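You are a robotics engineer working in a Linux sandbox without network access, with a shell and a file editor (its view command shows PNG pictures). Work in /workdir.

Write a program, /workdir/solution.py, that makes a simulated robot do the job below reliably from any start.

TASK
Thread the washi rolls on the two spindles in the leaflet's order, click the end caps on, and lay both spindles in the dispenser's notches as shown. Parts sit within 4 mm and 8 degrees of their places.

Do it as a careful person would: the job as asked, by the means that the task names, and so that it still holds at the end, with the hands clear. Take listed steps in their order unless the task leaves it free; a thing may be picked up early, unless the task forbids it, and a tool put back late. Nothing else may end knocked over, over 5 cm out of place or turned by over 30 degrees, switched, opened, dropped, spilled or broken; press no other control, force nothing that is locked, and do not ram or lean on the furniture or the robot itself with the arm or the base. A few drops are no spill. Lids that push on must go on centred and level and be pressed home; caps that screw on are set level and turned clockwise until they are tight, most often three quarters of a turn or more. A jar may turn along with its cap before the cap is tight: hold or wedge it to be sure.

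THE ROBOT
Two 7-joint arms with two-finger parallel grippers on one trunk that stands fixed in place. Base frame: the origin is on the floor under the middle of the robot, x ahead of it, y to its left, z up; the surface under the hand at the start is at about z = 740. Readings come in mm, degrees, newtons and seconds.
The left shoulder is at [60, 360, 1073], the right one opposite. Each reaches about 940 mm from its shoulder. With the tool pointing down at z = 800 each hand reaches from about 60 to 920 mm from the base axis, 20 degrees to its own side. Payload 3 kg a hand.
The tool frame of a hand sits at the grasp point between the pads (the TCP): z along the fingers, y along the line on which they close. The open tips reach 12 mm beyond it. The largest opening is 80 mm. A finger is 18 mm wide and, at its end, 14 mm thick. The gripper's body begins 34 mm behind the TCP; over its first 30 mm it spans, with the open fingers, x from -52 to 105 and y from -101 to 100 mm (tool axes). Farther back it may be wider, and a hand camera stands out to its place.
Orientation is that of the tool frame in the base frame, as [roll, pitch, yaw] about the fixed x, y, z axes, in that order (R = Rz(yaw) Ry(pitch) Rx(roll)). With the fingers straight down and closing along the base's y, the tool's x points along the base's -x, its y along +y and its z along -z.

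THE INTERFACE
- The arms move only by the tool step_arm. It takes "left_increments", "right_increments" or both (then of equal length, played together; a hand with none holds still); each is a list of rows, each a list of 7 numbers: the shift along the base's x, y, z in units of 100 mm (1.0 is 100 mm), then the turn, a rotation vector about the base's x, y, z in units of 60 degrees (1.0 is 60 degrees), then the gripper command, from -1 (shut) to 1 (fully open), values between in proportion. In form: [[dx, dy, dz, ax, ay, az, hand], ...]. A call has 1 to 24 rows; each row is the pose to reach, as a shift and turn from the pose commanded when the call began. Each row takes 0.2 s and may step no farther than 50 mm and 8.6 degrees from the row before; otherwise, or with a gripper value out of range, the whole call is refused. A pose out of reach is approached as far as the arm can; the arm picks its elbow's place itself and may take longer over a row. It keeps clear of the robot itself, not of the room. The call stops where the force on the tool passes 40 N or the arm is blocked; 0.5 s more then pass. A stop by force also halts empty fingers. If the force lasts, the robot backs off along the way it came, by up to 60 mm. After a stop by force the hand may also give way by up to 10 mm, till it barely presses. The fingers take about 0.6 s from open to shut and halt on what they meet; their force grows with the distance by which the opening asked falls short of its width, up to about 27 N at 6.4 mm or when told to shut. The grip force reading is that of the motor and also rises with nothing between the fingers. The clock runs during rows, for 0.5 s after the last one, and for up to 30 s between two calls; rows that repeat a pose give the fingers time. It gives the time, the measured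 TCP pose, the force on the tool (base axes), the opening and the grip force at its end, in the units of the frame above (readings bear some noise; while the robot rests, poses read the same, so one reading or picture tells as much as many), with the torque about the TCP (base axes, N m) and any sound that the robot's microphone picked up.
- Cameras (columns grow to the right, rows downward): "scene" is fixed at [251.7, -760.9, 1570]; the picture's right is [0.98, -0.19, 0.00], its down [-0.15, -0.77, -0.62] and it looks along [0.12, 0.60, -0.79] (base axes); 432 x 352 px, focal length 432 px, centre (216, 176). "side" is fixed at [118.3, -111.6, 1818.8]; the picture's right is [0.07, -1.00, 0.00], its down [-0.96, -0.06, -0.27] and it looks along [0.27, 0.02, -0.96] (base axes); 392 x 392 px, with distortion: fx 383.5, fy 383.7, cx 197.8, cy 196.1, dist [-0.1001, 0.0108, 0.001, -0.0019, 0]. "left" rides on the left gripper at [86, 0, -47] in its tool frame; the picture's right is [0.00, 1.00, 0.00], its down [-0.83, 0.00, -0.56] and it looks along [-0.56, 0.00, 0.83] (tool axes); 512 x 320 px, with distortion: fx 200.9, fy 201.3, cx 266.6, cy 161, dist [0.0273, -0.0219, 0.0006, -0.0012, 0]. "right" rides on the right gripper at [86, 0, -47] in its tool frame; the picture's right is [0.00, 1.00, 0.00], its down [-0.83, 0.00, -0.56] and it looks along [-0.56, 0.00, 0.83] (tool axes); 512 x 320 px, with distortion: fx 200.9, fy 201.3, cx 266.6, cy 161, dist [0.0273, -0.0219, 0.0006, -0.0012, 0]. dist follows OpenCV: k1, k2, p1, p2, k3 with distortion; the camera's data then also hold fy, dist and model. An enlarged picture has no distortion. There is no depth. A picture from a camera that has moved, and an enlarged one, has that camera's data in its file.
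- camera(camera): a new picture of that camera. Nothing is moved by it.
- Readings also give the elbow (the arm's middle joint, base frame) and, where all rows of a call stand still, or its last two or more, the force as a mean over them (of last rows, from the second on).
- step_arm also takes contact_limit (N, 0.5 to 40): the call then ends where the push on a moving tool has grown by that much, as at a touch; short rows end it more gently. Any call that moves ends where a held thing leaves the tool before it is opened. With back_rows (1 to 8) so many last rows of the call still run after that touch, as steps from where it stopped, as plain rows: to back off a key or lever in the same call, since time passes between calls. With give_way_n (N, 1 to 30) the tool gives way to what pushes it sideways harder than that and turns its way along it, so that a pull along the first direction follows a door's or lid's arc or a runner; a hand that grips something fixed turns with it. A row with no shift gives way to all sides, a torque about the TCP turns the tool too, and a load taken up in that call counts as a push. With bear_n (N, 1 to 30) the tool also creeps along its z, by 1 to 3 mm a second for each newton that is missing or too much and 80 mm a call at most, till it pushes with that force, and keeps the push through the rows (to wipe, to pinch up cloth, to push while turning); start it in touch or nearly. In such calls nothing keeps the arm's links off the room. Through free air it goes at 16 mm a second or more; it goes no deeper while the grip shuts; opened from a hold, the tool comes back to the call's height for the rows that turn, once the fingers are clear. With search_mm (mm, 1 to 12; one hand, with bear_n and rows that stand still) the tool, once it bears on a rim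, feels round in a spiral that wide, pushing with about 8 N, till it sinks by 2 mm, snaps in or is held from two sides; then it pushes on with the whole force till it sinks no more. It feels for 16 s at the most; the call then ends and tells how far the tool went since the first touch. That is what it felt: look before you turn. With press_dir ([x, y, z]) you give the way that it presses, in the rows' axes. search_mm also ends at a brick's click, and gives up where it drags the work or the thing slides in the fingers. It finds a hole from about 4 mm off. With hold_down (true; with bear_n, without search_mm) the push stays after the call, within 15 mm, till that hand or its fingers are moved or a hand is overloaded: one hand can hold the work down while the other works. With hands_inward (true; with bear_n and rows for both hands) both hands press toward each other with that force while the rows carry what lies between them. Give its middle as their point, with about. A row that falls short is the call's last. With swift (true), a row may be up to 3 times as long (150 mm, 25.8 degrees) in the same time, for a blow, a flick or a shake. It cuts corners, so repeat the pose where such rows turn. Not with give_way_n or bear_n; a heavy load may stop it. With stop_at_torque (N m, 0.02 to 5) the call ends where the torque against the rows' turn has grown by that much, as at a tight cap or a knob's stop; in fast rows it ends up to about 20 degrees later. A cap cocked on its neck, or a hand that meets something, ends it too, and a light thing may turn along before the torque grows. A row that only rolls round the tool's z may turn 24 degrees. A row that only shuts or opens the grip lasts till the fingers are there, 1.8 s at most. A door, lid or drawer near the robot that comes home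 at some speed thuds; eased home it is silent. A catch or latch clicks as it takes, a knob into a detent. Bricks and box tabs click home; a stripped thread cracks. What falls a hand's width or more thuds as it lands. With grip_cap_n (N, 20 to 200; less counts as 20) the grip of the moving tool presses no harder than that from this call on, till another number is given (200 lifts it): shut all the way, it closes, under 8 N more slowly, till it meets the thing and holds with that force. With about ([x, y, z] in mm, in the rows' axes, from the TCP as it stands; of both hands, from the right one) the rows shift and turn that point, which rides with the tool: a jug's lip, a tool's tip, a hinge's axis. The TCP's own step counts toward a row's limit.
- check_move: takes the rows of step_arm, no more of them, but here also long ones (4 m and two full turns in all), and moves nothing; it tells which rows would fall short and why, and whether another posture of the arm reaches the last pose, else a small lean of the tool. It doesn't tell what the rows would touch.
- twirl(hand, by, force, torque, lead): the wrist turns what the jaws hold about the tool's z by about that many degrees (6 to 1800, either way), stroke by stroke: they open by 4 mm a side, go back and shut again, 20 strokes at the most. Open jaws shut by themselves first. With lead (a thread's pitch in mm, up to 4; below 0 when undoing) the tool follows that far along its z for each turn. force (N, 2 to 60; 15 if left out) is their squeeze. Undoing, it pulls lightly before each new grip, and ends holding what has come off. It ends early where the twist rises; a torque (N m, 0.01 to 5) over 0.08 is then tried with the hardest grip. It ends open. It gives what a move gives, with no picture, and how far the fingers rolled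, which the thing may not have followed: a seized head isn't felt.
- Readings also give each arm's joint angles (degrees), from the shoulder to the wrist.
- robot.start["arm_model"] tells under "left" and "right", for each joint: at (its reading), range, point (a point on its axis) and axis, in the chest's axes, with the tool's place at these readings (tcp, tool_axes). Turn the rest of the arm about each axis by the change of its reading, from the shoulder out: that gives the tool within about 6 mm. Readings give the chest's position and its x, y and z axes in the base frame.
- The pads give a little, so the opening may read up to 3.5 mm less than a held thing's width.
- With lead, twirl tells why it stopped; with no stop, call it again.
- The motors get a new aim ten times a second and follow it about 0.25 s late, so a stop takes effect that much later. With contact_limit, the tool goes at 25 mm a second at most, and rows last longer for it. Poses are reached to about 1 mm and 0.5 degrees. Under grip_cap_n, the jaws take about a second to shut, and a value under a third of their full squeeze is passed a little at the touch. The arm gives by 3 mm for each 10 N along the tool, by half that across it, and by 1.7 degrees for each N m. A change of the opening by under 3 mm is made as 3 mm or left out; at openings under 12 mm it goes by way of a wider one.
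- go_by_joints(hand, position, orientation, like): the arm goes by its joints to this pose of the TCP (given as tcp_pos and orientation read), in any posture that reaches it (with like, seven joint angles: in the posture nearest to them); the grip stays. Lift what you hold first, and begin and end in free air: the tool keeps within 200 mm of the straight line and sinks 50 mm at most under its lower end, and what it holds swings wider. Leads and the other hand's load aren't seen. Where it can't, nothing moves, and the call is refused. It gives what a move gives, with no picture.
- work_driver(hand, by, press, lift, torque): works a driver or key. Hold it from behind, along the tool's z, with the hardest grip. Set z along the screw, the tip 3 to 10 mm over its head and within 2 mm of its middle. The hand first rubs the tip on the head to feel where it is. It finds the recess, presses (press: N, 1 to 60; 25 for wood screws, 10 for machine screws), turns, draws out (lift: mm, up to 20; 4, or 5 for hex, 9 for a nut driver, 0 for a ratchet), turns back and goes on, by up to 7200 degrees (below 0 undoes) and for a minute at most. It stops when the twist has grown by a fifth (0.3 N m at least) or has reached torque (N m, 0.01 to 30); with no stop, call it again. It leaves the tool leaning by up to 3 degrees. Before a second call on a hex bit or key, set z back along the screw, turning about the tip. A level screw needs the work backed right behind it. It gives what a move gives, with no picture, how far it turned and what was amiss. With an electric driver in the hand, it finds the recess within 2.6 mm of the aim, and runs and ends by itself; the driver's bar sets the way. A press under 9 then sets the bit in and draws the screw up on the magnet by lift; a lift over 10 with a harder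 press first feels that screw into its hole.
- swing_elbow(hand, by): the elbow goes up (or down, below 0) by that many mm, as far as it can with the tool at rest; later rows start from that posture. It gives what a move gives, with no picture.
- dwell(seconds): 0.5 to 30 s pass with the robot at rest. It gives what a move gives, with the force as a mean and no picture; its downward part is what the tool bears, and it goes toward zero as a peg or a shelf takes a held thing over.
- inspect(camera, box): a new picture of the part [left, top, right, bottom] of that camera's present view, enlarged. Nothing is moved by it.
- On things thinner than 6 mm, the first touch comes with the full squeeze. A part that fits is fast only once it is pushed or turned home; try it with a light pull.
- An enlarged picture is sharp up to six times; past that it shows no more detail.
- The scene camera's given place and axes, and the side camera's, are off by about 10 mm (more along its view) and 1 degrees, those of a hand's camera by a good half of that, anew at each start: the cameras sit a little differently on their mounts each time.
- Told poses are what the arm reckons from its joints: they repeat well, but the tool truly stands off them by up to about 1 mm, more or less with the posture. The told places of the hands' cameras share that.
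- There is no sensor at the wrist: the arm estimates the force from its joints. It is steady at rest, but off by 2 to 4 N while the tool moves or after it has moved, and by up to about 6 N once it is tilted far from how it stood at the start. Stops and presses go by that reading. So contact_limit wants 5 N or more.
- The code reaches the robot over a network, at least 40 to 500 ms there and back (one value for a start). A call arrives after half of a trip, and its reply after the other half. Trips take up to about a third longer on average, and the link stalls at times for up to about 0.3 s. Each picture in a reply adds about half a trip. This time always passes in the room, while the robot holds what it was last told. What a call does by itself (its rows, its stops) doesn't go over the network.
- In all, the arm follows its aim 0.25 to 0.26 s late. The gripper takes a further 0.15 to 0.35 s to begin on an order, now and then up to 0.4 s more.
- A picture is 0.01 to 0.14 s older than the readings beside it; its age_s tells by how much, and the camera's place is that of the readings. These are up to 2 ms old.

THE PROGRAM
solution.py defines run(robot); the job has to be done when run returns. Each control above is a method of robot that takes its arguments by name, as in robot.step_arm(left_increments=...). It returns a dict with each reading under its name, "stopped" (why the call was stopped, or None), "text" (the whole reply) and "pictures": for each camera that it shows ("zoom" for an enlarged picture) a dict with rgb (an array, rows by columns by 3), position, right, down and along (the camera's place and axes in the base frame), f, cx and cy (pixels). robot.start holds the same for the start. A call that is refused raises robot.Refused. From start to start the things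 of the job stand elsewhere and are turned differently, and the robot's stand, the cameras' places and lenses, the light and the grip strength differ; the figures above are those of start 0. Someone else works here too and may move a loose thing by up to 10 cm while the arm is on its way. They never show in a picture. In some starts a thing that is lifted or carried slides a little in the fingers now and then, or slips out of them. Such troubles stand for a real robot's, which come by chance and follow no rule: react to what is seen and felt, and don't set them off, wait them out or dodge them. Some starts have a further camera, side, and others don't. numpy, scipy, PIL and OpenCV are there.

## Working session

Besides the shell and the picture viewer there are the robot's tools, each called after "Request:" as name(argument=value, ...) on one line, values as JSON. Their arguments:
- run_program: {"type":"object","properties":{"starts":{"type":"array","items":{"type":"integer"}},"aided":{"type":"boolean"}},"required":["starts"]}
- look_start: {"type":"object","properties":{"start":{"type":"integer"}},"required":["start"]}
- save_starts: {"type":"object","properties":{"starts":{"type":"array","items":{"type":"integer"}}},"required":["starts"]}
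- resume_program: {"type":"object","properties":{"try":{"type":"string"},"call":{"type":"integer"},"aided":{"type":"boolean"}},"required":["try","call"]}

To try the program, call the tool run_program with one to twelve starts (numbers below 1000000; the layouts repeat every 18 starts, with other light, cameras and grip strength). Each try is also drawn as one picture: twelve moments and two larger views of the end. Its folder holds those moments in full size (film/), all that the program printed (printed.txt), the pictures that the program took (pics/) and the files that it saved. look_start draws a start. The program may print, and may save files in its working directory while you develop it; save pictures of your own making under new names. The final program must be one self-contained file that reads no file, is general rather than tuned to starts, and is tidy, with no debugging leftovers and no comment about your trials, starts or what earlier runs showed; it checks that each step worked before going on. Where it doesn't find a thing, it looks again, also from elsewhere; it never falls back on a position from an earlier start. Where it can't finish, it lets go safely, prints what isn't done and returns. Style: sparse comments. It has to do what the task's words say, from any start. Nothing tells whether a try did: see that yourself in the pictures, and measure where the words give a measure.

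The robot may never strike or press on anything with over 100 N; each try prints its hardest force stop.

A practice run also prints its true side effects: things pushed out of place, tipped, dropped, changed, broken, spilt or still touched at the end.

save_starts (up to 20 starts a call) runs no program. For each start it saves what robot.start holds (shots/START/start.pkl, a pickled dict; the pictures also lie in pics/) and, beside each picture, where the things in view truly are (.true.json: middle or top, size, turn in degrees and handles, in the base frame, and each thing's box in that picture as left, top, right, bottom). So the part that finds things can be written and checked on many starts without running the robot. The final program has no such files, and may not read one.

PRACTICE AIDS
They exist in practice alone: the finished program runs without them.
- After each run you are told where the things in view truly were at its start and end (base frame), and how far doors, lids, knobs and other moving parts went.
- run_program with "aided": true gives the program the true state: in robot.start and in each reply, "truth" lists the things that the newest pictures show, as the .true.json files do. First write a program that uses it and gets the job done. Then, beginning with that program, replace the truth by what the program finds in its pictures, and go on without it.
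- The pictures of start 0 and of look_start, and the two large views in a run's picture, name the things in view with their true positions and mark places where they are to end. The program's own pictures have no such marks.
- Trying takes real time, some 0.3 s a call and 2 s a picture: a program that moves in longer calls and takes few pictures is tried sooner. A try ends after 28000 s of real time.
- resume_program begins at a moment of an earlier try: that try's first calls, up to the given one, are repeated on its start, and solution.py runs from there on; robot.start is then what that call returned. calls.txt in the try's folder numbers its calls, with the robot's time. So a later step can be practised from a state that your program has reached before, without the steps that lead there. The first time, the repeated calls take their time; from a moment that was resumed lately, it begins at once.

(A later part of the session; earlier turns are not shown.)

Request:
run_program(starts=[1810,1802,1805,1808,1811,1813,1814,1815])

```text
start 1810: the program ran to its end; ended at 727 s after 553 calls; force stops 0; side effects: none; picture: runs/020_start1810/film.png
truly, at the start (base frame, mm): washi tape dispenser middle [461.0, -99.0, 790.0], turned -87.0 degrees; wooden spindle middle [373.0, 164.0, 807.0], turned 156.0 degrees; red washi roll middle [303.0, 62.0, 756.0], turned -158.0 degrees; orange washi roll middle [592.0, -185.0, 756.0], turned -153.0 degrees; yellow washi roll middle [473.0, 127.0, 756.0], turned -68.0 degrees; green washi roll middle [452.0, 263.0, 756.0], turned -163.0 degrees; teal washi roll middle [551.0, 263.0, 756.0], turned -14.0 degrees; wooden spindle middle [371.0, -290.0, 807.0], turned -80.0 degrees; blue washi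 roll middle [307.0, -329.0, 756.0], turned -44.0 degrees; purple washi roll middle [309.0, 266.0, 756.0], turned -24.0 degrees; pink washi roll middle [502.0, -250.0, 756.0], turned 37.0 degrees; brown washi roll middle [427.0, -493.0, 756.0], turned 107.0 degrees; black washi roll middle [317.0, -161.0, 756.0], turned 172.0 degrees; white end cap middle [580.0, 147.0, 754.0], turned -67.0 degrees; white end cap middle [364.0, -396.0, 754.0], turned 15.0 degrees; washi dispenser leaflet middle [757.0, -47.0, 873.0], turned -95.0 degrees
truly, at the end (base frame, mm): washi tape dispenser middle [461.0, -99.0, 790.0], turned -87.0 degrees; wooden spindle middle [424.0, -102.0, 795.0], turned -177.0 degrees; red washi roll middle [423.0, -68.0, 794.0], turned -177.0 degrees; orange washi roll middle [423.0, -83.0, 794.0], turned 3.0 degrees; yellow washi roll middle [424.0, -98.0, 794.0], turned 3.0 degrees; green washi roll middle [425.0, -113.0, 794.0], turned -177.0 degrees; teal washi roll middle [426.0, -128.0, 794.0], turned 3.0 degrees; wooden spindle middle [505.0, -98.0, 819.0], turned 3.0 degrees; blue washi roll middle [504.0, -64.0, 818.0], turned 3.0 degrees; purple washi roll middle [504.0, -79.0, 818.0], turned 3.0 degrees; pink washi roll middle [505.0, -95.0, 818.0], turned -177.0 degrees; brown washi roll middle [506.0, -110.0, 818.0], turned -177.0 degrees; black washi roll middle [507.0, -125.0, 818.0], turned -177.0 degrees; white end cap middle [426.0, -142.0, 795.0], turned 3.0 degrees; white end cap middle [507.0, -138.0, 819.0], turned 3.0 degrees; yellow stamped t-shirt middle [539.0, -783.0, 770.0], its own corners (two of the hem, then the upper outer ends) [[504.0, -772.0, 742.0], [514.0, -714.0, 742.0], [495.0, -751.0, 763.0], [574.0, -783.0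, 741.0]], the middle of its top edge [572.0, -720.0, 742.0], 21% lying open
wall 808 cpu 44 pics 225

start 1802: the program ran to its end; ended at 825 s after 543 calls; force stops 0; side effects: none; picture: runs/020_start1802/film.png
truly, at the start (base frame, mm): washi tape dispenser middle [583.0, 124.0, 790.0], turned 106.0 degrees; wooden spindle middle [646.0, 341.0, 807.0], turned -103.0 degrees; red washi roll middle [381.0, 226.0, 756.0], turned 89.0 degrees; orange washi roll middle [378.0, 85.0, 756.0], turned -140.0 degrees; yellow washi roll middle [619.0, 255.0, 756.0], turned -156.0 degrees; green washi roll middle [544.0, 246.0, 756.0], turned 63.0 degrees; teal washi roll middle [351.0, 355.0, 755.0], turned -97.0 degrees; wooden spindle middle [416.0, -189.0, 807.0], turned -145.0 degrees; blue washi roll middle [455.0, -300.0, 756.0], turned -65.0 degrees; purple washi roll middle [607.0, 409.0, 756.0], turned -120.0 degrees; pink washi roll middle [347.0, -169.0, 756.0], turned -100.0 degrees; brown washi roll middle [585.0, -312.0, 756.0], turned -70.0 degrees; black washi roll middle [396.0, 160.0, 756.0], turned -114.0 degrees; white end cap middle [608.0, 500.0, 754.0], turned -15.0 degrees; white end cap middle [578.0, -177.0, 754.0], turned -168.0 degrees; washi dispenser project board middle [502.0, 96.0, 750.0], turned -92.0 degrees
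truly, at the end (base frame, mm): washi tape dispenser middle [583.0, 124.0, 790.0], turned 106.0 degrees; wooden spindle middle [618.0, 135.0, 795.0], turned -164.0 degrees; red washi roll middle [627.0, 103.0, 794.0], turned 16.0 degrees; orange washi roll middle [623.0, 118.0, 794.0], turned -164.0 degrees; yellow washi roll middle [619.0, 132.0, 794.0], turned 16.0 degrees; green washi roll middle [614.0, 148.0, 794.0], turned -164.0 degrees; teal washi roll middle [610.0, 162.0, 794.0], turned -164.0 degrees; wooden spindle middle [541.0, 113.0, 819.0], turned -163.0 degrees; blue washi roll middle [551.0, 80.0, 818.0], turned 17.0 degrees; purple washi roll middle [546.0, 94.0, 818.0], turned -163.0 degrees; pink washi roll middle [543.0, 109.0, 818.0], turned -163.0 degrees; brown washi roll middle [538.0, 124.0, 818.0], turned 17.0 degrees; black washi roll middle [534.0, 138.0, 818.0], turned -163.0 degrees; white end cap middle [606.0, 174.0, 795.0], turned 16.0 degrees; white end cap middle [530.0, 151.0, 819.0], turned -163.0 degrees; yellow stamped t-shirt middle [589.0, -633.0, 770.0], its own corners (two of the hem, then the upper outer ends) [[554.0, -622.0, 742.0], [564.0, -564.0, 742.0], [545.0, -601.0, 763.0], [624.0, -633.0, 741.0]], the middle of its top edge [622.0, -570.0, 742.0], 21% lying open
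wall 883 cpu 50 pics 218

start 1805: the program ran to its end; ended at 941 s after 583 calls; force stops 0; side effects: none; picture: runs/020_start1805/film.png
truly, at the start (base frame, mm): washi tape dispenser middle [514.0, 150.0, 790.0], turned -90.0 degrees; wooden spindle middle [533.0, 254.0, 807.0], turned 83.0 degrees; red washi roll middle [424.0, 410.0, 756.0], turned -83.0 degrees; orange washi roll middle [547.0, -248.0, 756.0], turned 34.0 degrees; yellow washi roll middle [638.0, 364.0, 756.0], turned 160.0 degrees; green washi roll middle [452.0, 312.0, 756.0], turned 170.0 degrees; teal washi roll middle [338.0, 343.0, 756.0], turned 90.0 degrees; wooden spindle middle [395.0, 122.0, 807.0], turned 40.0 degrees; blue washi roll middle [393.0, -80.0, 756.0], turned -48.0 degrees; purple washi roll middle [630.0, 259.0, 756.0], turned -96.0 degrees; pink washi roll middle [628.0, 7.0, 756.0], turned 47.0 degrees; brown washi roll middle [356.0, 42.0, 756.0], turned -174.0 degrees; black washi roll middle [644.0, -155.0, 756.0], turned -167.0 degrees; white end cap middle [347.0, 463.0, 754.0], turned -112.0 degrees; white end cap middle [365.0, -169.0, 754.0], turned -101.0 degrees; yellow stamped t-shirt middle [589.0, -533.0, 770.0], its own corners (two of the hem, then the upper outer ends) [[555.0, -522.0, 742.0], [564.0, -464.0, 742.0], [545.0, -501.0, 763.0], [624.0, -533.0, 741.0]], the middle of its top edge [623.0, -470.0, 742.0], 21% lying open
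truly, at the end (base frame, mm): washi tape dispenser middle [514.0, 150.0, 790.0], turned -90.0 degrees; wooden spindle middle [477.0, 149.0, 795.0], turned 0.0 degrees; red washi roll middle [476.0, 183.0, 794.0], turned -180.0 degrees; orange washi roll middle [477.0, 168.0, 794.0], turned 0.0 degrees; yellow washi roll middle [477.0, 152.0, 794.0], turned 0.0 degrees; green washi roll middle [477.0, 137.0, 794.0], turned 0.0 degrees; teal washi roll middle [477.0, 122.0, 794.0], turned -180.0 degrees; wooden spindle middle [557.0, 149.0, 819.0], turned 0.0 degrees; blue washi roll middle [557.0, 183.0, 818.0], turned -180.0 degrees; purple washi roll middle [557.0, 168.0, 818.0], turned 180.0 degrees; pink washi roll middle [558.0, 153.0, 818.0], turned 0.0 degrees; brown washi roll middle [558.0, 137.0, 818.0], turned -178.0 degrees; black washi roll middle [558.0, 122.0, 818.0], turned -179.0 degrees; white end cap middle [477.0, 109.0, 795.0], turned 0.0 degrees; white end cap middle [558.0, 109.0, 819.0], turned -180.0 degrees; yellow stamped t-shirt middle [589.0, -533.0, 770.0], its own corners (two of the hem, then the upper outer ends) [[555.0, -522.0, 742.0], [564.0, -464.0, 742.0], [545.0, -501.0, 763.0], [624.0, -533.0, 741.0]], the middle of its top edge [623.0, -470.0, 742.0], 21% lying open
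wall 945 cpu 53 pics 238

start 1808: the program ran to its end; ended at 1364 s after 737 calls; force stops 0; side effects: none; picture: runs/020_start1808/film.png
truly, at the start (base frame, mm): washi tape dispenser middle [470.0, 29.0, 790.0], turned -89.0 degrees; wooden spindle middle [316.0, 342.0, 807.0], turned -161.0 degrees; red washi roll middle [379.0, 275.0, 756.0], turned -69.0 degrees; orange washi roll middle [562.0, -155.0, 756.0], turned -130.0 degrees; yellow washi roll middle [343.0, 126.0, 756.0], turned -130.0 degrees; green washi roll middle [417.0, 390.0, 756.0], turned 67.0 degrees; teal washi roll middle [297.0, 226.0, 756.0], turned 51.0 degrees; wooden spindle middle [448.0, -376.0, 807.0], turned 131.0 degrees; blue washi roll middle [294.0, -63.0, 755.0], turned 154.0 degrees; purple washi roll middle [524.0, 139.0, 756.0], turned -34.0 degrees; pink washi roll middle [304.0, -230.0, 756.0], turned 14.0 degrees; brown washi roll middle [466.0, -305.0, 756.0], turned -65.0 degrees; black washi roll middle [421.0, -162.0, 756.0], turned -54.0 degrees; white end cap middle [598.0, 150.0, 754.0], turned -27.0 degrees; white end cap middle [562.0, -241.0, 754.0], turned 26.0 degrees; washi dispenser leaflet middle [761.0, 2.0, 873.0], turned -84.0 degrees
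truly, at the end (base frame, mm): washi tape dispenser middle [471.0, 29.0, 790.0], turned -89.0 degrees; wooden spindle middle [433.0, 28.0, 795.0], turned -179.0 degrees; red washi roll middle [433.0, 62.0, 794.0], turned 1.0 degrees; orange washi roll middle [432.0, 45.0, 794.0], turned 1.0 degrees; yellow washi roll middle [433.0, 30.0, 794.0], turned -179.0 degrees; green washi roll middle [433.0, 15.0, 794.0], turned -179.0 degrees; teal washi roll middle [434.0, 0.0, 794.0], turned -179.0 degrees; wooden spindle middle [513.0, 29.0, 819.0], turned -179.0 degrees; blue washi roll middle [513.0, 63.0, 818.0], turned -179.0 degrees; purple washi roll middle [513.0, 48.0, 818.0], turned 1.0 degrees; pink washi roll middle [513.0, 33.0, 818.0], turned -180.0 degrees; brown washi roll middle [513.0, 17.0, 818.0], turned 1.0 degrees; black washi roll middle [513.0, 2.0, 818.0], turned -179.0 degrees; white end cap middle [433.0, -12.0, 795.0], turned -179.0 degrees; white end cap middle [514.0, -12.0, 819.0], turned -179.0 degrees; yellow stamped t-shirt middle [539.0, -683.0, 770.0], its own corners (two of the hem, then the upper outer ends) [[504.0, -672.0, 742.0], [514.0, -614.0, 742.0], [495.0, -651.0, 763.0], [574.0, -683.0, 741.0]], the middle of its top edge [572.0, -620.0, 742.0], 21% lying open
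wall 1416 cpu 149 pics 292

start 1811: the program ran to its end; ended at 1484 s after 806 calls; force stops 0; side effects: none; picture: runs/020_start1811/film.png
truly, at the start (base frame, mm): washi tape dispenser middle [358.0, 66.0, 789.0], turned -2.0 degrees; wooden spindle middle [529.0, 392.0, 807.0], turned 80.0 degrees; red washi roll middle [522.0, 13.0, 756.0], turned 127.0 degrees; orange washi roll middle [521.0, -145.0, 756.0], turned 50.0 degrees; yellow washi roll middle [352.0, 225.0, 756.0], turned -81.0 degrees; green washi roll middle [607.0, 55.0, 756.0], turned -165.0 degrees; teal washi roll middle [576.0, 161.0, 756.0], turned 15.0 degrees; wooden spindle middle [431.0, -381.0, 807.0], turned 37.0 degrees; blue washi roll middle [434.0, -307.0, 756.0], turned -91.0 degrees; purple washi roll middle [428.0, 332.0, 756.0], turned 134.0 degrees; pink washi roll middle [349.0, -148.0, 756.0], turned -55.0 degrees; brown washi roll middle [520.0, -385.0, 756.0], turned -23.0 degrees; black washi roll middle [656.0, -307.0, 755.0], turned -158.0 degrees; white end cap middle [649.0, 156.0, 754.0], turned 47.0 degrees; white end cap middle [405.0, -220.0, 754.0], turned 27.0 degrees; washi dispenser leaflet middle [823.0, -52.0, 873.0], turned -86.0 degrees
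truly, at the end (base frame, mm): washi tape dispenser middle [357.0, 65.0, 789.0], turned -2.0 degrees; wooden spindle middle [357.0, 28.0, 794.0], turned -95.0 degrees; red washi roll middle [324.0, 30.0, 792.0], turned -99.0 degrees; orange washi roll middle [339.0, 29.0, 792.0], turned -101.0 degrees; yellow washi roll middle [354.0, 29.0, 793.0], turned 76.0 degrees; green washi roll middle [369.0, 28.0, 793.0], turned -86.0 degrees; teal washi roll middle [384.0, 27.0, 793.0], turned 95.0 degrees; wooden spindle middle [480.0, 517.0, 761.0], turned -94.0 degrees; blue washi roll middle [447.0, 519.0, 762.0], turned -94.0 degrees; purple washi roll middle [463.0, 518.0, 762.0], turned 86.0 degrees; pink washi roll middle [478.0, 517.0, 762.0], turned -94.0 degrees; brown washi roll middle [493.0, 516.0, 762.0], turned -94.0 degrees; black washi roll middle [508.0, 514.0, 762.0], turned -94.0 degrees; white end cap middle [397.0, 26.0, 795.0], turned -97.0 degrees; white end cap middle [521.0, 514.0, 761.0], turned -94.0 degrees; yellow stamped t-shirt middle [590.0, -733.0, 770.0], its own corners (two of the hem, then the upper outer ends) [[555.0, -722.0, 742.0], [564.0, -664.0, 742.0], [546.0, -701.0, 763.0], [624.0, -733.0, 741.0]], the middle of its top edge [623.0, -670.0, 742.0], 21% lying open
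not found: spindle
the spindle is out of reach
the left hand stopped on its way
Stopped: too many tries. Not done: laying the back spindle; checking t
wall 1424 cpu 163 pics 314

start 1813: the program ran to its end; ended at 3123 s after 1722 calls; force stops 0; side effects: none; picture: runs/020_start1813/film.png
truly, at the start (base frame, mm): washi tape dispenser middle [534.0, -126.0, 790.0], turned 107.0 degrees; wooden spindle middle [352.0, -30.0, 807.0], turned -110.0 degrees; red washi roll middle [343.0, 44.0, 756.0], turned 38.0 degrees; orange washi roll middle [386.0, -466.0, 756.0], turned -147.0 degrees; yellow washi roll middle [432.0, 56.0, 756.0], turned -140.0 degrees; green washi roll middle [388.0, 283.0, 756.0], turned -59.0 degrees; teal washi roll middle [528.0, 38.0, 756.0], turned 12.0 degrees; wooden spindle middle [314.0, -210.0, 807.0], turned 38.0 degrees; blue washi roll middle [445.0, -334.0, 756.0], turned 155.0 degrees; purple washi roll middle [505.0, 165.0, 756.0], turned -34.0 degrees; pink washi roll middle [492.0, -258.0, 756.0], turned 112.0 degrees; brown washi roll middle [498.0, -492.0, 756.0], turned 0.0 degrees; black washi roll middle [290.0, -281.0, 755.0], turned 172.0 degrees; white end cap middle [609.0, 241.0, 754.0], turned 151.0 degrees; white end cap middle [537.0, -377.0, 754.0], turned -114.0 degrees; washi dispenser project board middle [451.0, -93.0, 750.0], turned -90.0 degrees
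truly, at the end (base frame, mm): washi tape dispenser middle [534.0, -126.0, 790.0], turned 107.0 degrees; wooden spindle middle [657.0, -229.0, 761.0], turned -54.0 degrees; red washi roll middle [630.0, -249.0, 762.0], turned 124.0 degrees; orange washi roll middle [643.0, -240.0, 762.0], turned -56.0 degrees; yellow washi roll middle [655.0, -231.0, 762.0], turned -55.0 degrees; green washi roll middle [667.0, -222.0, 762.0], turned -55.0 degrees; teal washi roll middle [679.0, -213.0, 762.0], turned 126.0 degrees; wooden spindle middle [406.0, -208.0, 807.0], turned 48.0 degrees; blue washi roll middle [406.0, -208.0, 773.0], turned 175.0 degrees; purple washi roll middle [406.0, -209.0, 788.0], turned -75.0 degrees; pink washi roll middle [405.0, -208.0, 803.0], turned -178.0 degrees; brown washi roll middle [406.0, -208.0, 818.0], turned 40.0 degrees; black washi roll middle [405.0, -208.0, 833.0], turned 93.0 degrees; white end cap middle [689.0, -205.0, 761.0], turned -53.0 degrees; white end cap middle [406.0, -208.0, 848.0], turned -93.0 degrees; yellow stamped t-shirt middle [540.0, -783.0, 770.0], its own corners (two of the hem, then the upper outer ends) [[505.0, -772.0, 742.0], [514.0, -714.0, 742.0], [496.0, -751.0, 763.0], [574.0, -783.0, 741.0]], the middle of its top edge [573.0, -720.0, 742.0], 21% lying open
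the left hand met something on its way down: fell short
not found: spindle
Stopped: too many tries. Not done: laying the front spindle; laying th
wall 2684 cpu 571 pics 703

start 1814: the program ran to its end; ended at 902 s after 630 calls; force stops 0; side effects: none; picture: runs/020_start1814/film.png
truly, at the start (base frame, mm): washi tape dispenser middle [581.0, 99.0, 790.0], turned 1.0 degrees; wooden spindle middle [695.0, 89.0, 807.0], turned 59.0 degrees; red washi roll middle [629.0, 286.0, 756.0], turned -159.0 degrees; orange washi roll middle [679.0, -333.0, 756.0], turned -3.0 degrees; yellow washi roll middle [450.0, 32.0, 756.0], turned 69.0 degrees; green washi roll middle [407.0, 138.0, 756.0], turned -39.0 degrees; teal washi roll middle [553.0, 215.0, 756.0], turned 175.0 degrees; wooden spindle middle [397.0, -116.0, 807.0], turned -65.0 degrees; blue washi roll middle [455.0, -272.0, 756.0], turned -113.0 degrees; purple washi roll middle [570.0, 439.0, 756.0], turned -163.0 degrees; pink washi roll middle [572.0, -376.0, 756.0], turned 115.0 degrees; brown washi roll middle [593.0, -225.0, 756.0], turned 22.0 degrees; black washi roll middle [562.0, -83.0, 756.0], turned 27.0 degrees; white end cap middle [688.0, 165.0, 754.0], turned 139.0 degrees; white end cap middle [685.0, -147.0, 754.0], turned 52.0 degrees; washi dispenser project board middle [550.0, 19.0, 750.0], turned -89.0 degrees
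truly, at the end (base frame, mm): washi tape dispenser middle [595.0, 99.0, 790.0], turned 1.0 degrees; wooden spindle middle [597.0, 61.0, 795.0], turned -89.0 degrees; red washi roll middle [563.0, 61.0, 794.0], turned 91.0 degrees; orange washi roll middle [578.0, 61.0, 794.0], turned -89.0 degrees; yellow washi roll middle [593.0, 62.0, 794.0], turned -89.0 degrees; green washi roll middle [608.0, 61.0, 794.0], turned -89.0 degrees; teal washi roll middle [623.0, 62.0, 794.0], turned -89.0 degrees; wooden spindle middle [596.0, 142.0, 819.0], turned -89.0 degrees; blue washi roll middle [562.0, 141.0, 818.0], turned -89.0 degrees; brown washi roll middle [607.0, 142.0, 818.0], turned 91.0 degrees; black washi roll middle [622.0, 142.0, 818.0], turned 91.0 degrees; white end cap middle [637.0, 62.0, 795.0], turned -89.0 degrees; white end cap middle [636.0, 142.0, 819.0], turned 91.0 degrees; yellow stamped t-shirt middle [639.0, -683.0, 770.0], its own corners (two of the hem, then the upper outer ends) [[604.0, -672.0, 742.0], [614.0, -614.0, 742.0], [595.0, -651.0, 763.0], [674.0, -683.0, 741.0]], the middle of its top edge [672.0, -620.0, 742.0], 21% lying open
the purple roll is out of reach
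wall 930 cpu 74 pics 250

start 1815: the program ran to its end; ended at 753 s after 610 calls; force stops 0; side effects: none; picture: runs/020_start1815/film.png
truly, at the start (base frame, mm): washi tape dispenser middle [563.0, -12.0, 790.0], turned -89.0 degrees; wooden spindle middle [591.0, 245.0, 807.0], turned 28.0 degrees; red washi roll middle [663.0, 338.0, 756.0], turned 78.0 degrees; orange washi roll middle [654.0, -153.0, 756.0], turned 88.0 degrees; yellow washi roll middle [401.0, 203.0, 756.0], turned -83.0 degrees; green washi roll middle [452.0, 365.0, 756.0], turned -109.0 degrees; teal washi roll middle [657.0, 137.0, 756.0], turned 161.0 degrees; wooden spindle middle [556.0, -259.0, 807.0], turned 175.0 degrees; blue washi roll middle [567.0, -332.0, 756.0], turned 109.0 degrees; purple washi roll middle [485.0, 175.0, 756.0], turned 25.0 degrees; pink washi roll middle [670.0, -252.0, 756.0], turned 55.0 degrees; brown washi roll middle [387.0, -301.0, 755.0], turned 99.0 degrees; black washi roll middle [424.0, -150.0, 756.0], turned 141.0 degrees; white end cap middle [671.0, 275.0, 754.0], turned 17.0 degrees; white end cap middle [679.0, -64.0, 754.0], turned 177.0 degrees; washi dispenser project board middle [546.0, -13.0, 750.0], turned -89.0 degrees
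truly, at the end (base frame, mm): washi tape dispenser middle [563.0, -12.0, 790.0], turned -89.0 degrees; wooden spindle middle [526.0, -14.0, 795.0], turned 1.0 degrees; red washi roll middle [525.0, 20.0, 794.0], turned -179.0 degrees; orange washi roll middle [525.0, 5.0, 794.0], turned -179.0 degrees; yellow washi roll middle [526.0, -10.0, 794.0], turned 1.0 degrees; green washi roll middle [526.0, -25.0, 794.0], turned -179.0 degrees; teal washi roll middle [526.0, -41.0, 794.0], turned -179.0 degrees; wooden spindle middle [605.0, -13.0, 819.0], turned 0.0 degrees; blue washi roll middle [605.0, 21.0, 818.0], turned -180.0 degrees; purple washi roll middle [605.0, 6.0, 818.0], turned 0.0 degrees; pink washi roll middle [606.0, -9.0, 818.0], turned -180.0 degrees; brown washi roll middle [605.0, -24.0, 818.0], turned -180.0 degrees; black washi roll middle [605.0, -39.0, 818.0], turned 180.0 degrees; white end cap middle [526.0, -54.0, 795.0], turned 1.0 degrees; white end cap middle [606.0, -53.0, 819.0], turned 0.0 degrees; yellow stamped t-shirt middle [640.0, -683.0, 770.0], its own corners (two of the hem, then the upper outer ends) [[605.0, -672.0, 742.0], [614.0, -614.0, 742.0], [596.0, -651.0, 763.0], [674.0, -683.0, 741.0]], the middle of its top edge [673.0, -620.0, 742.0], 21% lying open
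wall 858 cpu 40 pics 242
```

```bash
cd /workdir/runs; for d in 020*; do echo == $d $(grep -E "^!!" $d/log.txt | cut -c4-60 | grep -v "left the fing" | uniq -c | awk '{$1=$1};1' | tr '\n' '|' | cut -c1-700); done; grep -n "DROP" 020_start1811/log.txt 020_start1813/log.txt
```

```text
== 020_start1802 1 DROP orange roll 0|1 DROP spindle 6|
== 020_start1805 1 DROP purple roll 0|2 DROP spindle 6|
== 020_start1808 1 the spindle isn't where it was|2 DROP spindle 6|
== 020_start1810 1 DROP orange roll 0|1 DROP pink roll 0|2 DROP spindle 6|
== 020_start1811 1 DROP teal roll 0|1 DROP black roll 0|2 DROP spindle 6|1 not found: spindle|1 the spindle is out of reach|1 the left hand stopped on its way: stopped in row 9 (left|3 the left hand stopped on its way: stopped in row 2 (left|1 the left hand stopped on its way: stopped in row 3 (left|2 the left hand stopped on its way: stopped in row 2 (left|1 Stopped: too many tries. Not done: laying the back spindl|
== 020_start1813 7 the left hand met something on its way down: fell short|1 DROP spindle 6|9 not found: spindle|1 Stopped: too many tries. Not done: laying the front spind|
== 020_start1814 1 DROP red roll 0|1 the blue roll isn't where it was|1 DROP purple roll 0|2 the purple roll is out of reach|2 DROP spindle 6|
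== 020_start1815 1 DROP brown roll 0|2 DROP spindle 6|
020_start1811/log.txt:349:!! DROP teal roll 0
020_start1811/log.txt:517:!! DROP black roll 0
020_start1811/log.txt:646:!! DROP spindle 6
020_start1811/log.txt:790:!! DROP spindle 6
020_start1813/log.txt:773:!! DROP spindle 6
```

```bash
cd /workdir; ls; ls dev; cat build.sh; wc -l dev/p*.py; grep -n "fell short" runs/020_start1813/log.txt | head -20
```

```text
__pycache__
build.sh
dev
lf.py
mont.py
pics
runs
shots
solution.py
start0
v
box.py
dbg.py
env.py
grid.py
m4.npy
meas1.py
meas2.py
meas3.py
meas4.py
meas5.py
modes.py
mounts.pkl
p1_geom.py
p2_shapes.py
p3_view.py
p4_parts.py
p5_arm.py
p6_find.py
p7_room.py
p8_job.py
rec.pkl
sub.py
t1.py
t2.py
t_cal.py
t_col.py
t_col2.py
t_col3.py
t_disc.py
t_elb.py
t_elb2.py
t_fall0.py
t_leaf.py
t_log.py
t_ly.py
t_ly2.py
t_mask.py
t_mat.py
t_mat2.py
t_plan.py
t_reach.py
t_rec.py
t_rec2.py
t_rec3.py
t_rec4.py
t_sat.py
t_sc.py
t_seat.py
t_settle.py
t_sp.py
t_tmp.py
tapes.pkl
tools.py
top.py
torture.py
x0.py
x1.py
#!/bin/bash
# usage: build.sh [extra files...]
cd /workdir/dev
cat p[0-9]_*.py "$@" > ../solution.py
python3 -m py_compile ../solution.py
   95 dev/p1_geom.py
  107 dev/p2_shapes.py
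  172 dev/p3_view.py
   74 dev/p4_parts.py
  234 dev/p5_arm.py
  232 dev/p6_find.py
  309 dev/p7_room.py
  556 dev/p8_job.py
 1779 total
550:!! the left hand met something on its way down: fell short
562:!! the left hand met something on its way down: fell short
574:!! the left hand met something on its way down: fell short
585:!! the left hand met something on its way down: fell short
598:!! the left hand met something on its way down: fell short
609:!! the left hand met something on its way down: fell short
620:!! the left hand met something on its way down: fell short
```

```bash
cd /workdir; cat dev/p5_arm.py
```

```text
# ---------------------------------------------------------------- arms

class Trouble(Exception):
    """A step didn't go as meant."""


def tool_down(side, pitch=0.0):
    """Fingers down, the camera toward the azimuth side; pitch raises the camera."""
    return rot_z(side) @ turn([0, 1, 0], -pitch) @ np.diag([1.0, -1.0, -1.0])


class Kinematics:
    """Tells the elbow-up posture of an arm for a tool pose."""

    def __init__(self, model, chest):
        self.at, self.range = np.array(model["at"]), np.array(model["range"])
        self.points, self.axes = chest(model["point"]), np.array(model["axis"]) @ chest.R.T
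        self.axes /= norm(self.axes, axis=1, keepdims=True)
        self.tool = chest * Pose(model["tcp"], Rotation.from_matrix(np.array(model["tool_axes"]).T).as_matrix())
        self.shoulder = self.points[0]
        self.signs = np.sign(self.axes[[0, 6], 2])

    def forward(self, joints):
        turns = Rotation.from_rotvec(self.axes * (joints - self.at)[:, None], degrees=True).as_matrix()
        R, p, points, axes = np.eye(3), np.zeros(3), [], []
        for point, axis, T in zip(self.points, self.axes, turns):
            points.append(R @ point + p)
            axes.append(R @ axis)
            p, R = points[-1] - R @ T @ point, R @ T
        return Pose(p, R) * self.tool, np.array(points), np.array(axes)

    def posture(self, pose, easy=True):
        """Joint angles, or None where the pose is out of (easy) reach."""
        out = azimuth(pose.p - 210 * pose.axis - self.shoulder)
        joints = np.array([self.signs[0] * out, 5, 0, 120, 0, 55, self.signs[1] * (azimuth(-pose.R[:, 0]) - out)])
        free = [0, 1, 3, 4, 5, 6]
        for _ in range(25):
            tool, points, axes = self.forward(joints)
            error = np.r_[pose.p - tool.p, 300 * Rotation.from_matrix(pose.R @ tool.R.T).as_rotvec()]
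            if norm(error) < 1:
                joints[6] = self.range[6].mean() + wrap(joints[6] - self.range[6].mean())
                margin = np.array([10, 10, 0, 5, 30, 10, 14])
                inside = (joints > self.range[:, 0] + margin) & (joints < self.range[:, 1] - margin)
                return joints if not easy or (inside.all() and joints[3] > 42 and joints[5] > 9) else None
            J = np.c_[np.cross(axes, tool.p - points), 300 * axes][free].T
            step = np.degrees(np.linalg.solve(J.T @ J + 150 * np.eye(6), J.T @ error))
            joints[free] += step * min(1, 25 / abs(step).max())
        return None

    def strain(self, pose, room):
        """0 in a comfortable posture, more toward the joints' limits; inf out of reach, or near the wall or the other hand."""
        if norm((pose.p - 210 * pose.axis - room.berth(-np.sign(self.shoulder[1])).p)[:2]) < 280:
            return np.inf
        joints = self.posture(pose)
        if joints is None or room.to_wall(self.forward(joints)[1][3:4]) < 110 + max(0, -joints[1]):
            return np.inf
        beyond = [(70 - joints[3]) / 5, (joints[3] - 152) / 2, (abs(joints[4]) - 50) / 8, (22 - joints[5]) / 3, (abs(joints[6]) - 120) / 8]
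        return np.clip(beyond, 0, None).sum() + abs(joints[6]) / 200


class Hand:
    def __init__(self, rig, name):
        self.rig, self.name = rig, name
        start = rig.robot.start
        chest = Pose(start["chest position"], np.array(start["chest axes"]).T)
        self.arm = Kinematics(start["arm_model"][name], chest)
        self.side = np.sign(self.arm.shoulder[1])
        self.lens = View(start["pictures"][name])
        self.lens.told = self.pose.inv() * self.lens.told
        self.mount = self.lens.mount
        self.opening, self.aim, self.trust = 80.0, self.pose, 1
        self.part, self.seat, self.span, self.parked = None, None, 0, False

    def reading(self, key):
        return np.array(self.rig.reply[f"{self.name}_{key}"], float)

    @property
    def pose(self):
        return Pose(self.reading("tcp_pos"), Rotation.from_euler("xyz", self.reading("orientation"), degrees=True).as_matrix())

    @property
    def width(self):
        return float(self.reading("grip_width"))

    @property
    def load(self):
        """Where the held part is."""
        return self.pose * self.seat

    def body(self):
        """Points over the hand and what it holds, in the tool frame."""
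        skin = gripper_skin(2 * round(max(self.width, self.opening) / 2))
        return np.vstack([skin, self.seat(self.part.shape.skin)]) if self.part else skin

    def placing(self, target):
        """The tool pose nearest to the present one that has the held part at the target."""
        R = swing(self.load.axis, target.axis) @ self.pose.R
        return Pose(target.p - R @ self.seat.p, R)

    def play(self, poses, **options):
        """One call of rows. The pose last commanded is kept, and drawn toward the readings in free air."""
        rows = [[*(q.p - self.aim.p) / 100, *Rotation.from_matrix(q.R @ self.aim.R.T).as_rotvec(degrees=True) / 60,
                 self.opening / 40 - 1] for q in poses]
        rows = [[float(v) for v in row] for row in rows]
        stopped = self.rig.call("step_arm", **{f"{self.name}_increments": rows}, **options)["stopped"]
        lag, self.parked = poses[-1].offset(self.pose), False
        if stopped or "bear_n" in options or norm(lag[:3]) > 2.5 or norm(lag[3:]) > 1.5:
            self.aim, self.trust = self.pose, 1
        elif norm(self.aim.offset(poses[-1])) > 2:
            self.trust = min(self.trust + 1, 4)
            self.aim = poses[-1].nudged(lag / self.trust)
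        else:
            self.aim = poses[-1]
        if self.part and (self.width < 5 or "left the tool" in str(stopped)):
            name, self.part.last, self.part = self.part.name, self.pose.p, None
            raise Trouble(f"the {name} left the fingers")
        return stopped

    def follow(self, waypoints, pace=45.0, **options):
        """Straight from pose to pose, at most pace mm a row. Gives the reason of a stop."""
        waypoints = list(waypoints)
        while waypoints:
            last, rows = self.aim, []
            while waypoints and len(rows) < 24 and norm(self.aim.offset(last)[3:]) < 165:
                step = last.offset(waypoints[0])
                n = max(1, int(np.ceil(max(norm(step[:3]) / pace, norm(step[3:]) / 8.3) - 1e-6)))
                last = last.nudged(step / n)
                rows.append(last)
                if n == 1:
                    waypoints.pop(0)
            stopped = self.play(rows, **options)
            if stopped or ("bear_n" not in options and norm(last.p - self.pose.p) > 12):
                return stopped or "fell short"
        return None

    def move(self, pose, pace=45.0, **options):
        return self.follow([pose], pace, **options)

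    def feel(self, pose, force=9.0, pace=8.0):
        """A slow move that ends at a touch."""
        return self.move(pose, pace, contact_limit=force)

    def grip(self, opening):
        self.opening = float(np.clip(opening, 0, 80))
        return self.play([self.aim] * 2)

    def rise(self, height):
        if self.aim.p[2] < height - 1 and (stopped := self.move(Pose([*self.aim.p[:2], height], self.aim.R), 25)):
            raise Trouble(f"the {self.name} hand stopped while rising: {stopped}")

    def route(self, goal):
        """Poses round the shoulder to the goal, turning the way that the wrist allows."""
        start, joints, posture = self.aim, self.reading("joint angles"), self.arm.posture(goal, easy=False)
        if posture is None:
            raise Trouble(f"the {self.name} hand can't reach {goal.p.round()}")
        a, b = start.p - self.arm.shoulder, goal.p - self.arm.shoulder
        sweep, radii = wrap(azimuth(b) - azimuth(a)), (norm(a[:2]), norm(b[:2]))
        leans = [start.R.T @ UP, goal.R.T @ UP]
        flats = [q.R @ swing(lean, -UP).T for q, lean in zip((start, goal), leans)]
        spin = wrap(azimuth(flats[1][:, 0]) - azimuth(flats[0][:, 0]))
        spin += 360 * round((self.arm.signs[1] * (posture[6] - joints[6]) + sweep - spin) / 360)
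        length = max(norm(b - a), np.radians(abs(sweep)) * max(radii))
        n = int(np.ceil(max(1, length / 40, np.hypot(spin, angle(*leans)) / 8)))
        path = []
        for t in np.arange(n + 1) / n:
            p = self.arm.shoulder + heading(azimuth(a) + t * sweep) * (radii[0] + t * (radii[1] - radii[0]))
            p[2] = start.p[2] + t * (goal.p[2] - start.p[2])
            path.append(Pose(p, rot_z(t * spin) @ flats[0] @ swing(unit((1 - t) * leans[0] + t * leans[1]), -UP)))
        return path

    def straighten(self):
        """Takes out the sideways lean that the elbow gathers over many moves."""
        if abs(self.reading("joint angles")[2]) > 10 and (like := self.arm.posture(self.pose)) is not None:
            position, orientation = (self.reading(key).tolist() for key in ("tcp_pos", "orientation"))
            with contextlib.suppress(self.rig.robot.Refused):
                self.rig.call("go_by_joints", hand=self.name, position=position, orientation=orientation, like=like.tolist())
            self.aim, self.trust = self.pose, 1

    def lift_elbow(self, slack):
        joints = self.arm.posture(self.pose, easy=False)
        if joints is not None and (sag := self.arm.forward(joints)[1][3, 2] - self.reading("elbow")[2]) > slack:
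            with contextlib.suppress(self.rig.robot.Refused):
                self.rig.call("swing_elbow", hand=self.name, by=float(sag + 10))
            self.aim, self.trust = self.pose, 1

    def viewpoints(self, point, distance, sides, pitches, floor, aside):
        """Poses from which the camera sees the point at that distance, so far aside in its picture, the fingers above floor."""
        eye = self.lens.camera
        for pitch in pitches:
            for side in sides:
                R = tool_down(side, pitch)
                ray = R @ eye.R @ unit([aside, -0.08, 1])
                p = point - distance * ray - R @ eye.p
                yield Pose(p + ray * min(0, (floor - p[2]) / ray[2]), R)

    def inward(self, point):
        return azimuth(self.arm.shoulder - point)

    def blockers(self):
        return self.pose(finger_corners(self.width))

    def picture(self):
        return View(self.rig.call("camera", camera=self.name)["pictures"][self.name], self.mount, self.blockers())

    def zoom(self, points, margin):
        """An enlarged picture of these points with a margin (mm) round them, or None if they're out of view."""
        local = self.pose.inv()(np.atleast_2d(points))
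        local = local[self.lens.camera.inv()(local)[:, 2] > 15]
        uv = self.lens.project(local)
        if not self.lens.holds(uv).any():
            return None
        pad = np.array([[margin * self.lens.scale(q)] for q in local])
        pad = pad * (1 + (((uv - self.lens.centre) / self.lens.f) ** 2)) ** 0.5
        size = np.array([self.lens.width, self.lens.height])
        low, high = np.clip((uv - pad).min(0), 0, size), np.clip((uv + pad).max(0), 0, size)
        half = size * min(0.49, max(1 / 12, *((high - low) / size / 2)))
        middle = np.clip((low + high) / 2, half, size - half)
        box = [int(round(v)) for v in (*(middle - half), *(middle + half))]
        return View(self.rig.call("inspect", camera=self.name, box=box)["pictures"]["zoom"], self.mount, self.blockers())


class Rig:
    def __init__(self, robot):
        self.robot, self.reply, self.sounds = robot, robot.start, ""
        self.hands = [Hand(self, "left"), Hand(self, "right")]

    def call(self, control, **arguments):
        reply = getattr(self.robot, control)(**arguments)
        if "time_s" in reply:
            self.reply = reply
        self.sounds += str(reply.get("heard", ""))
        return reply
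```

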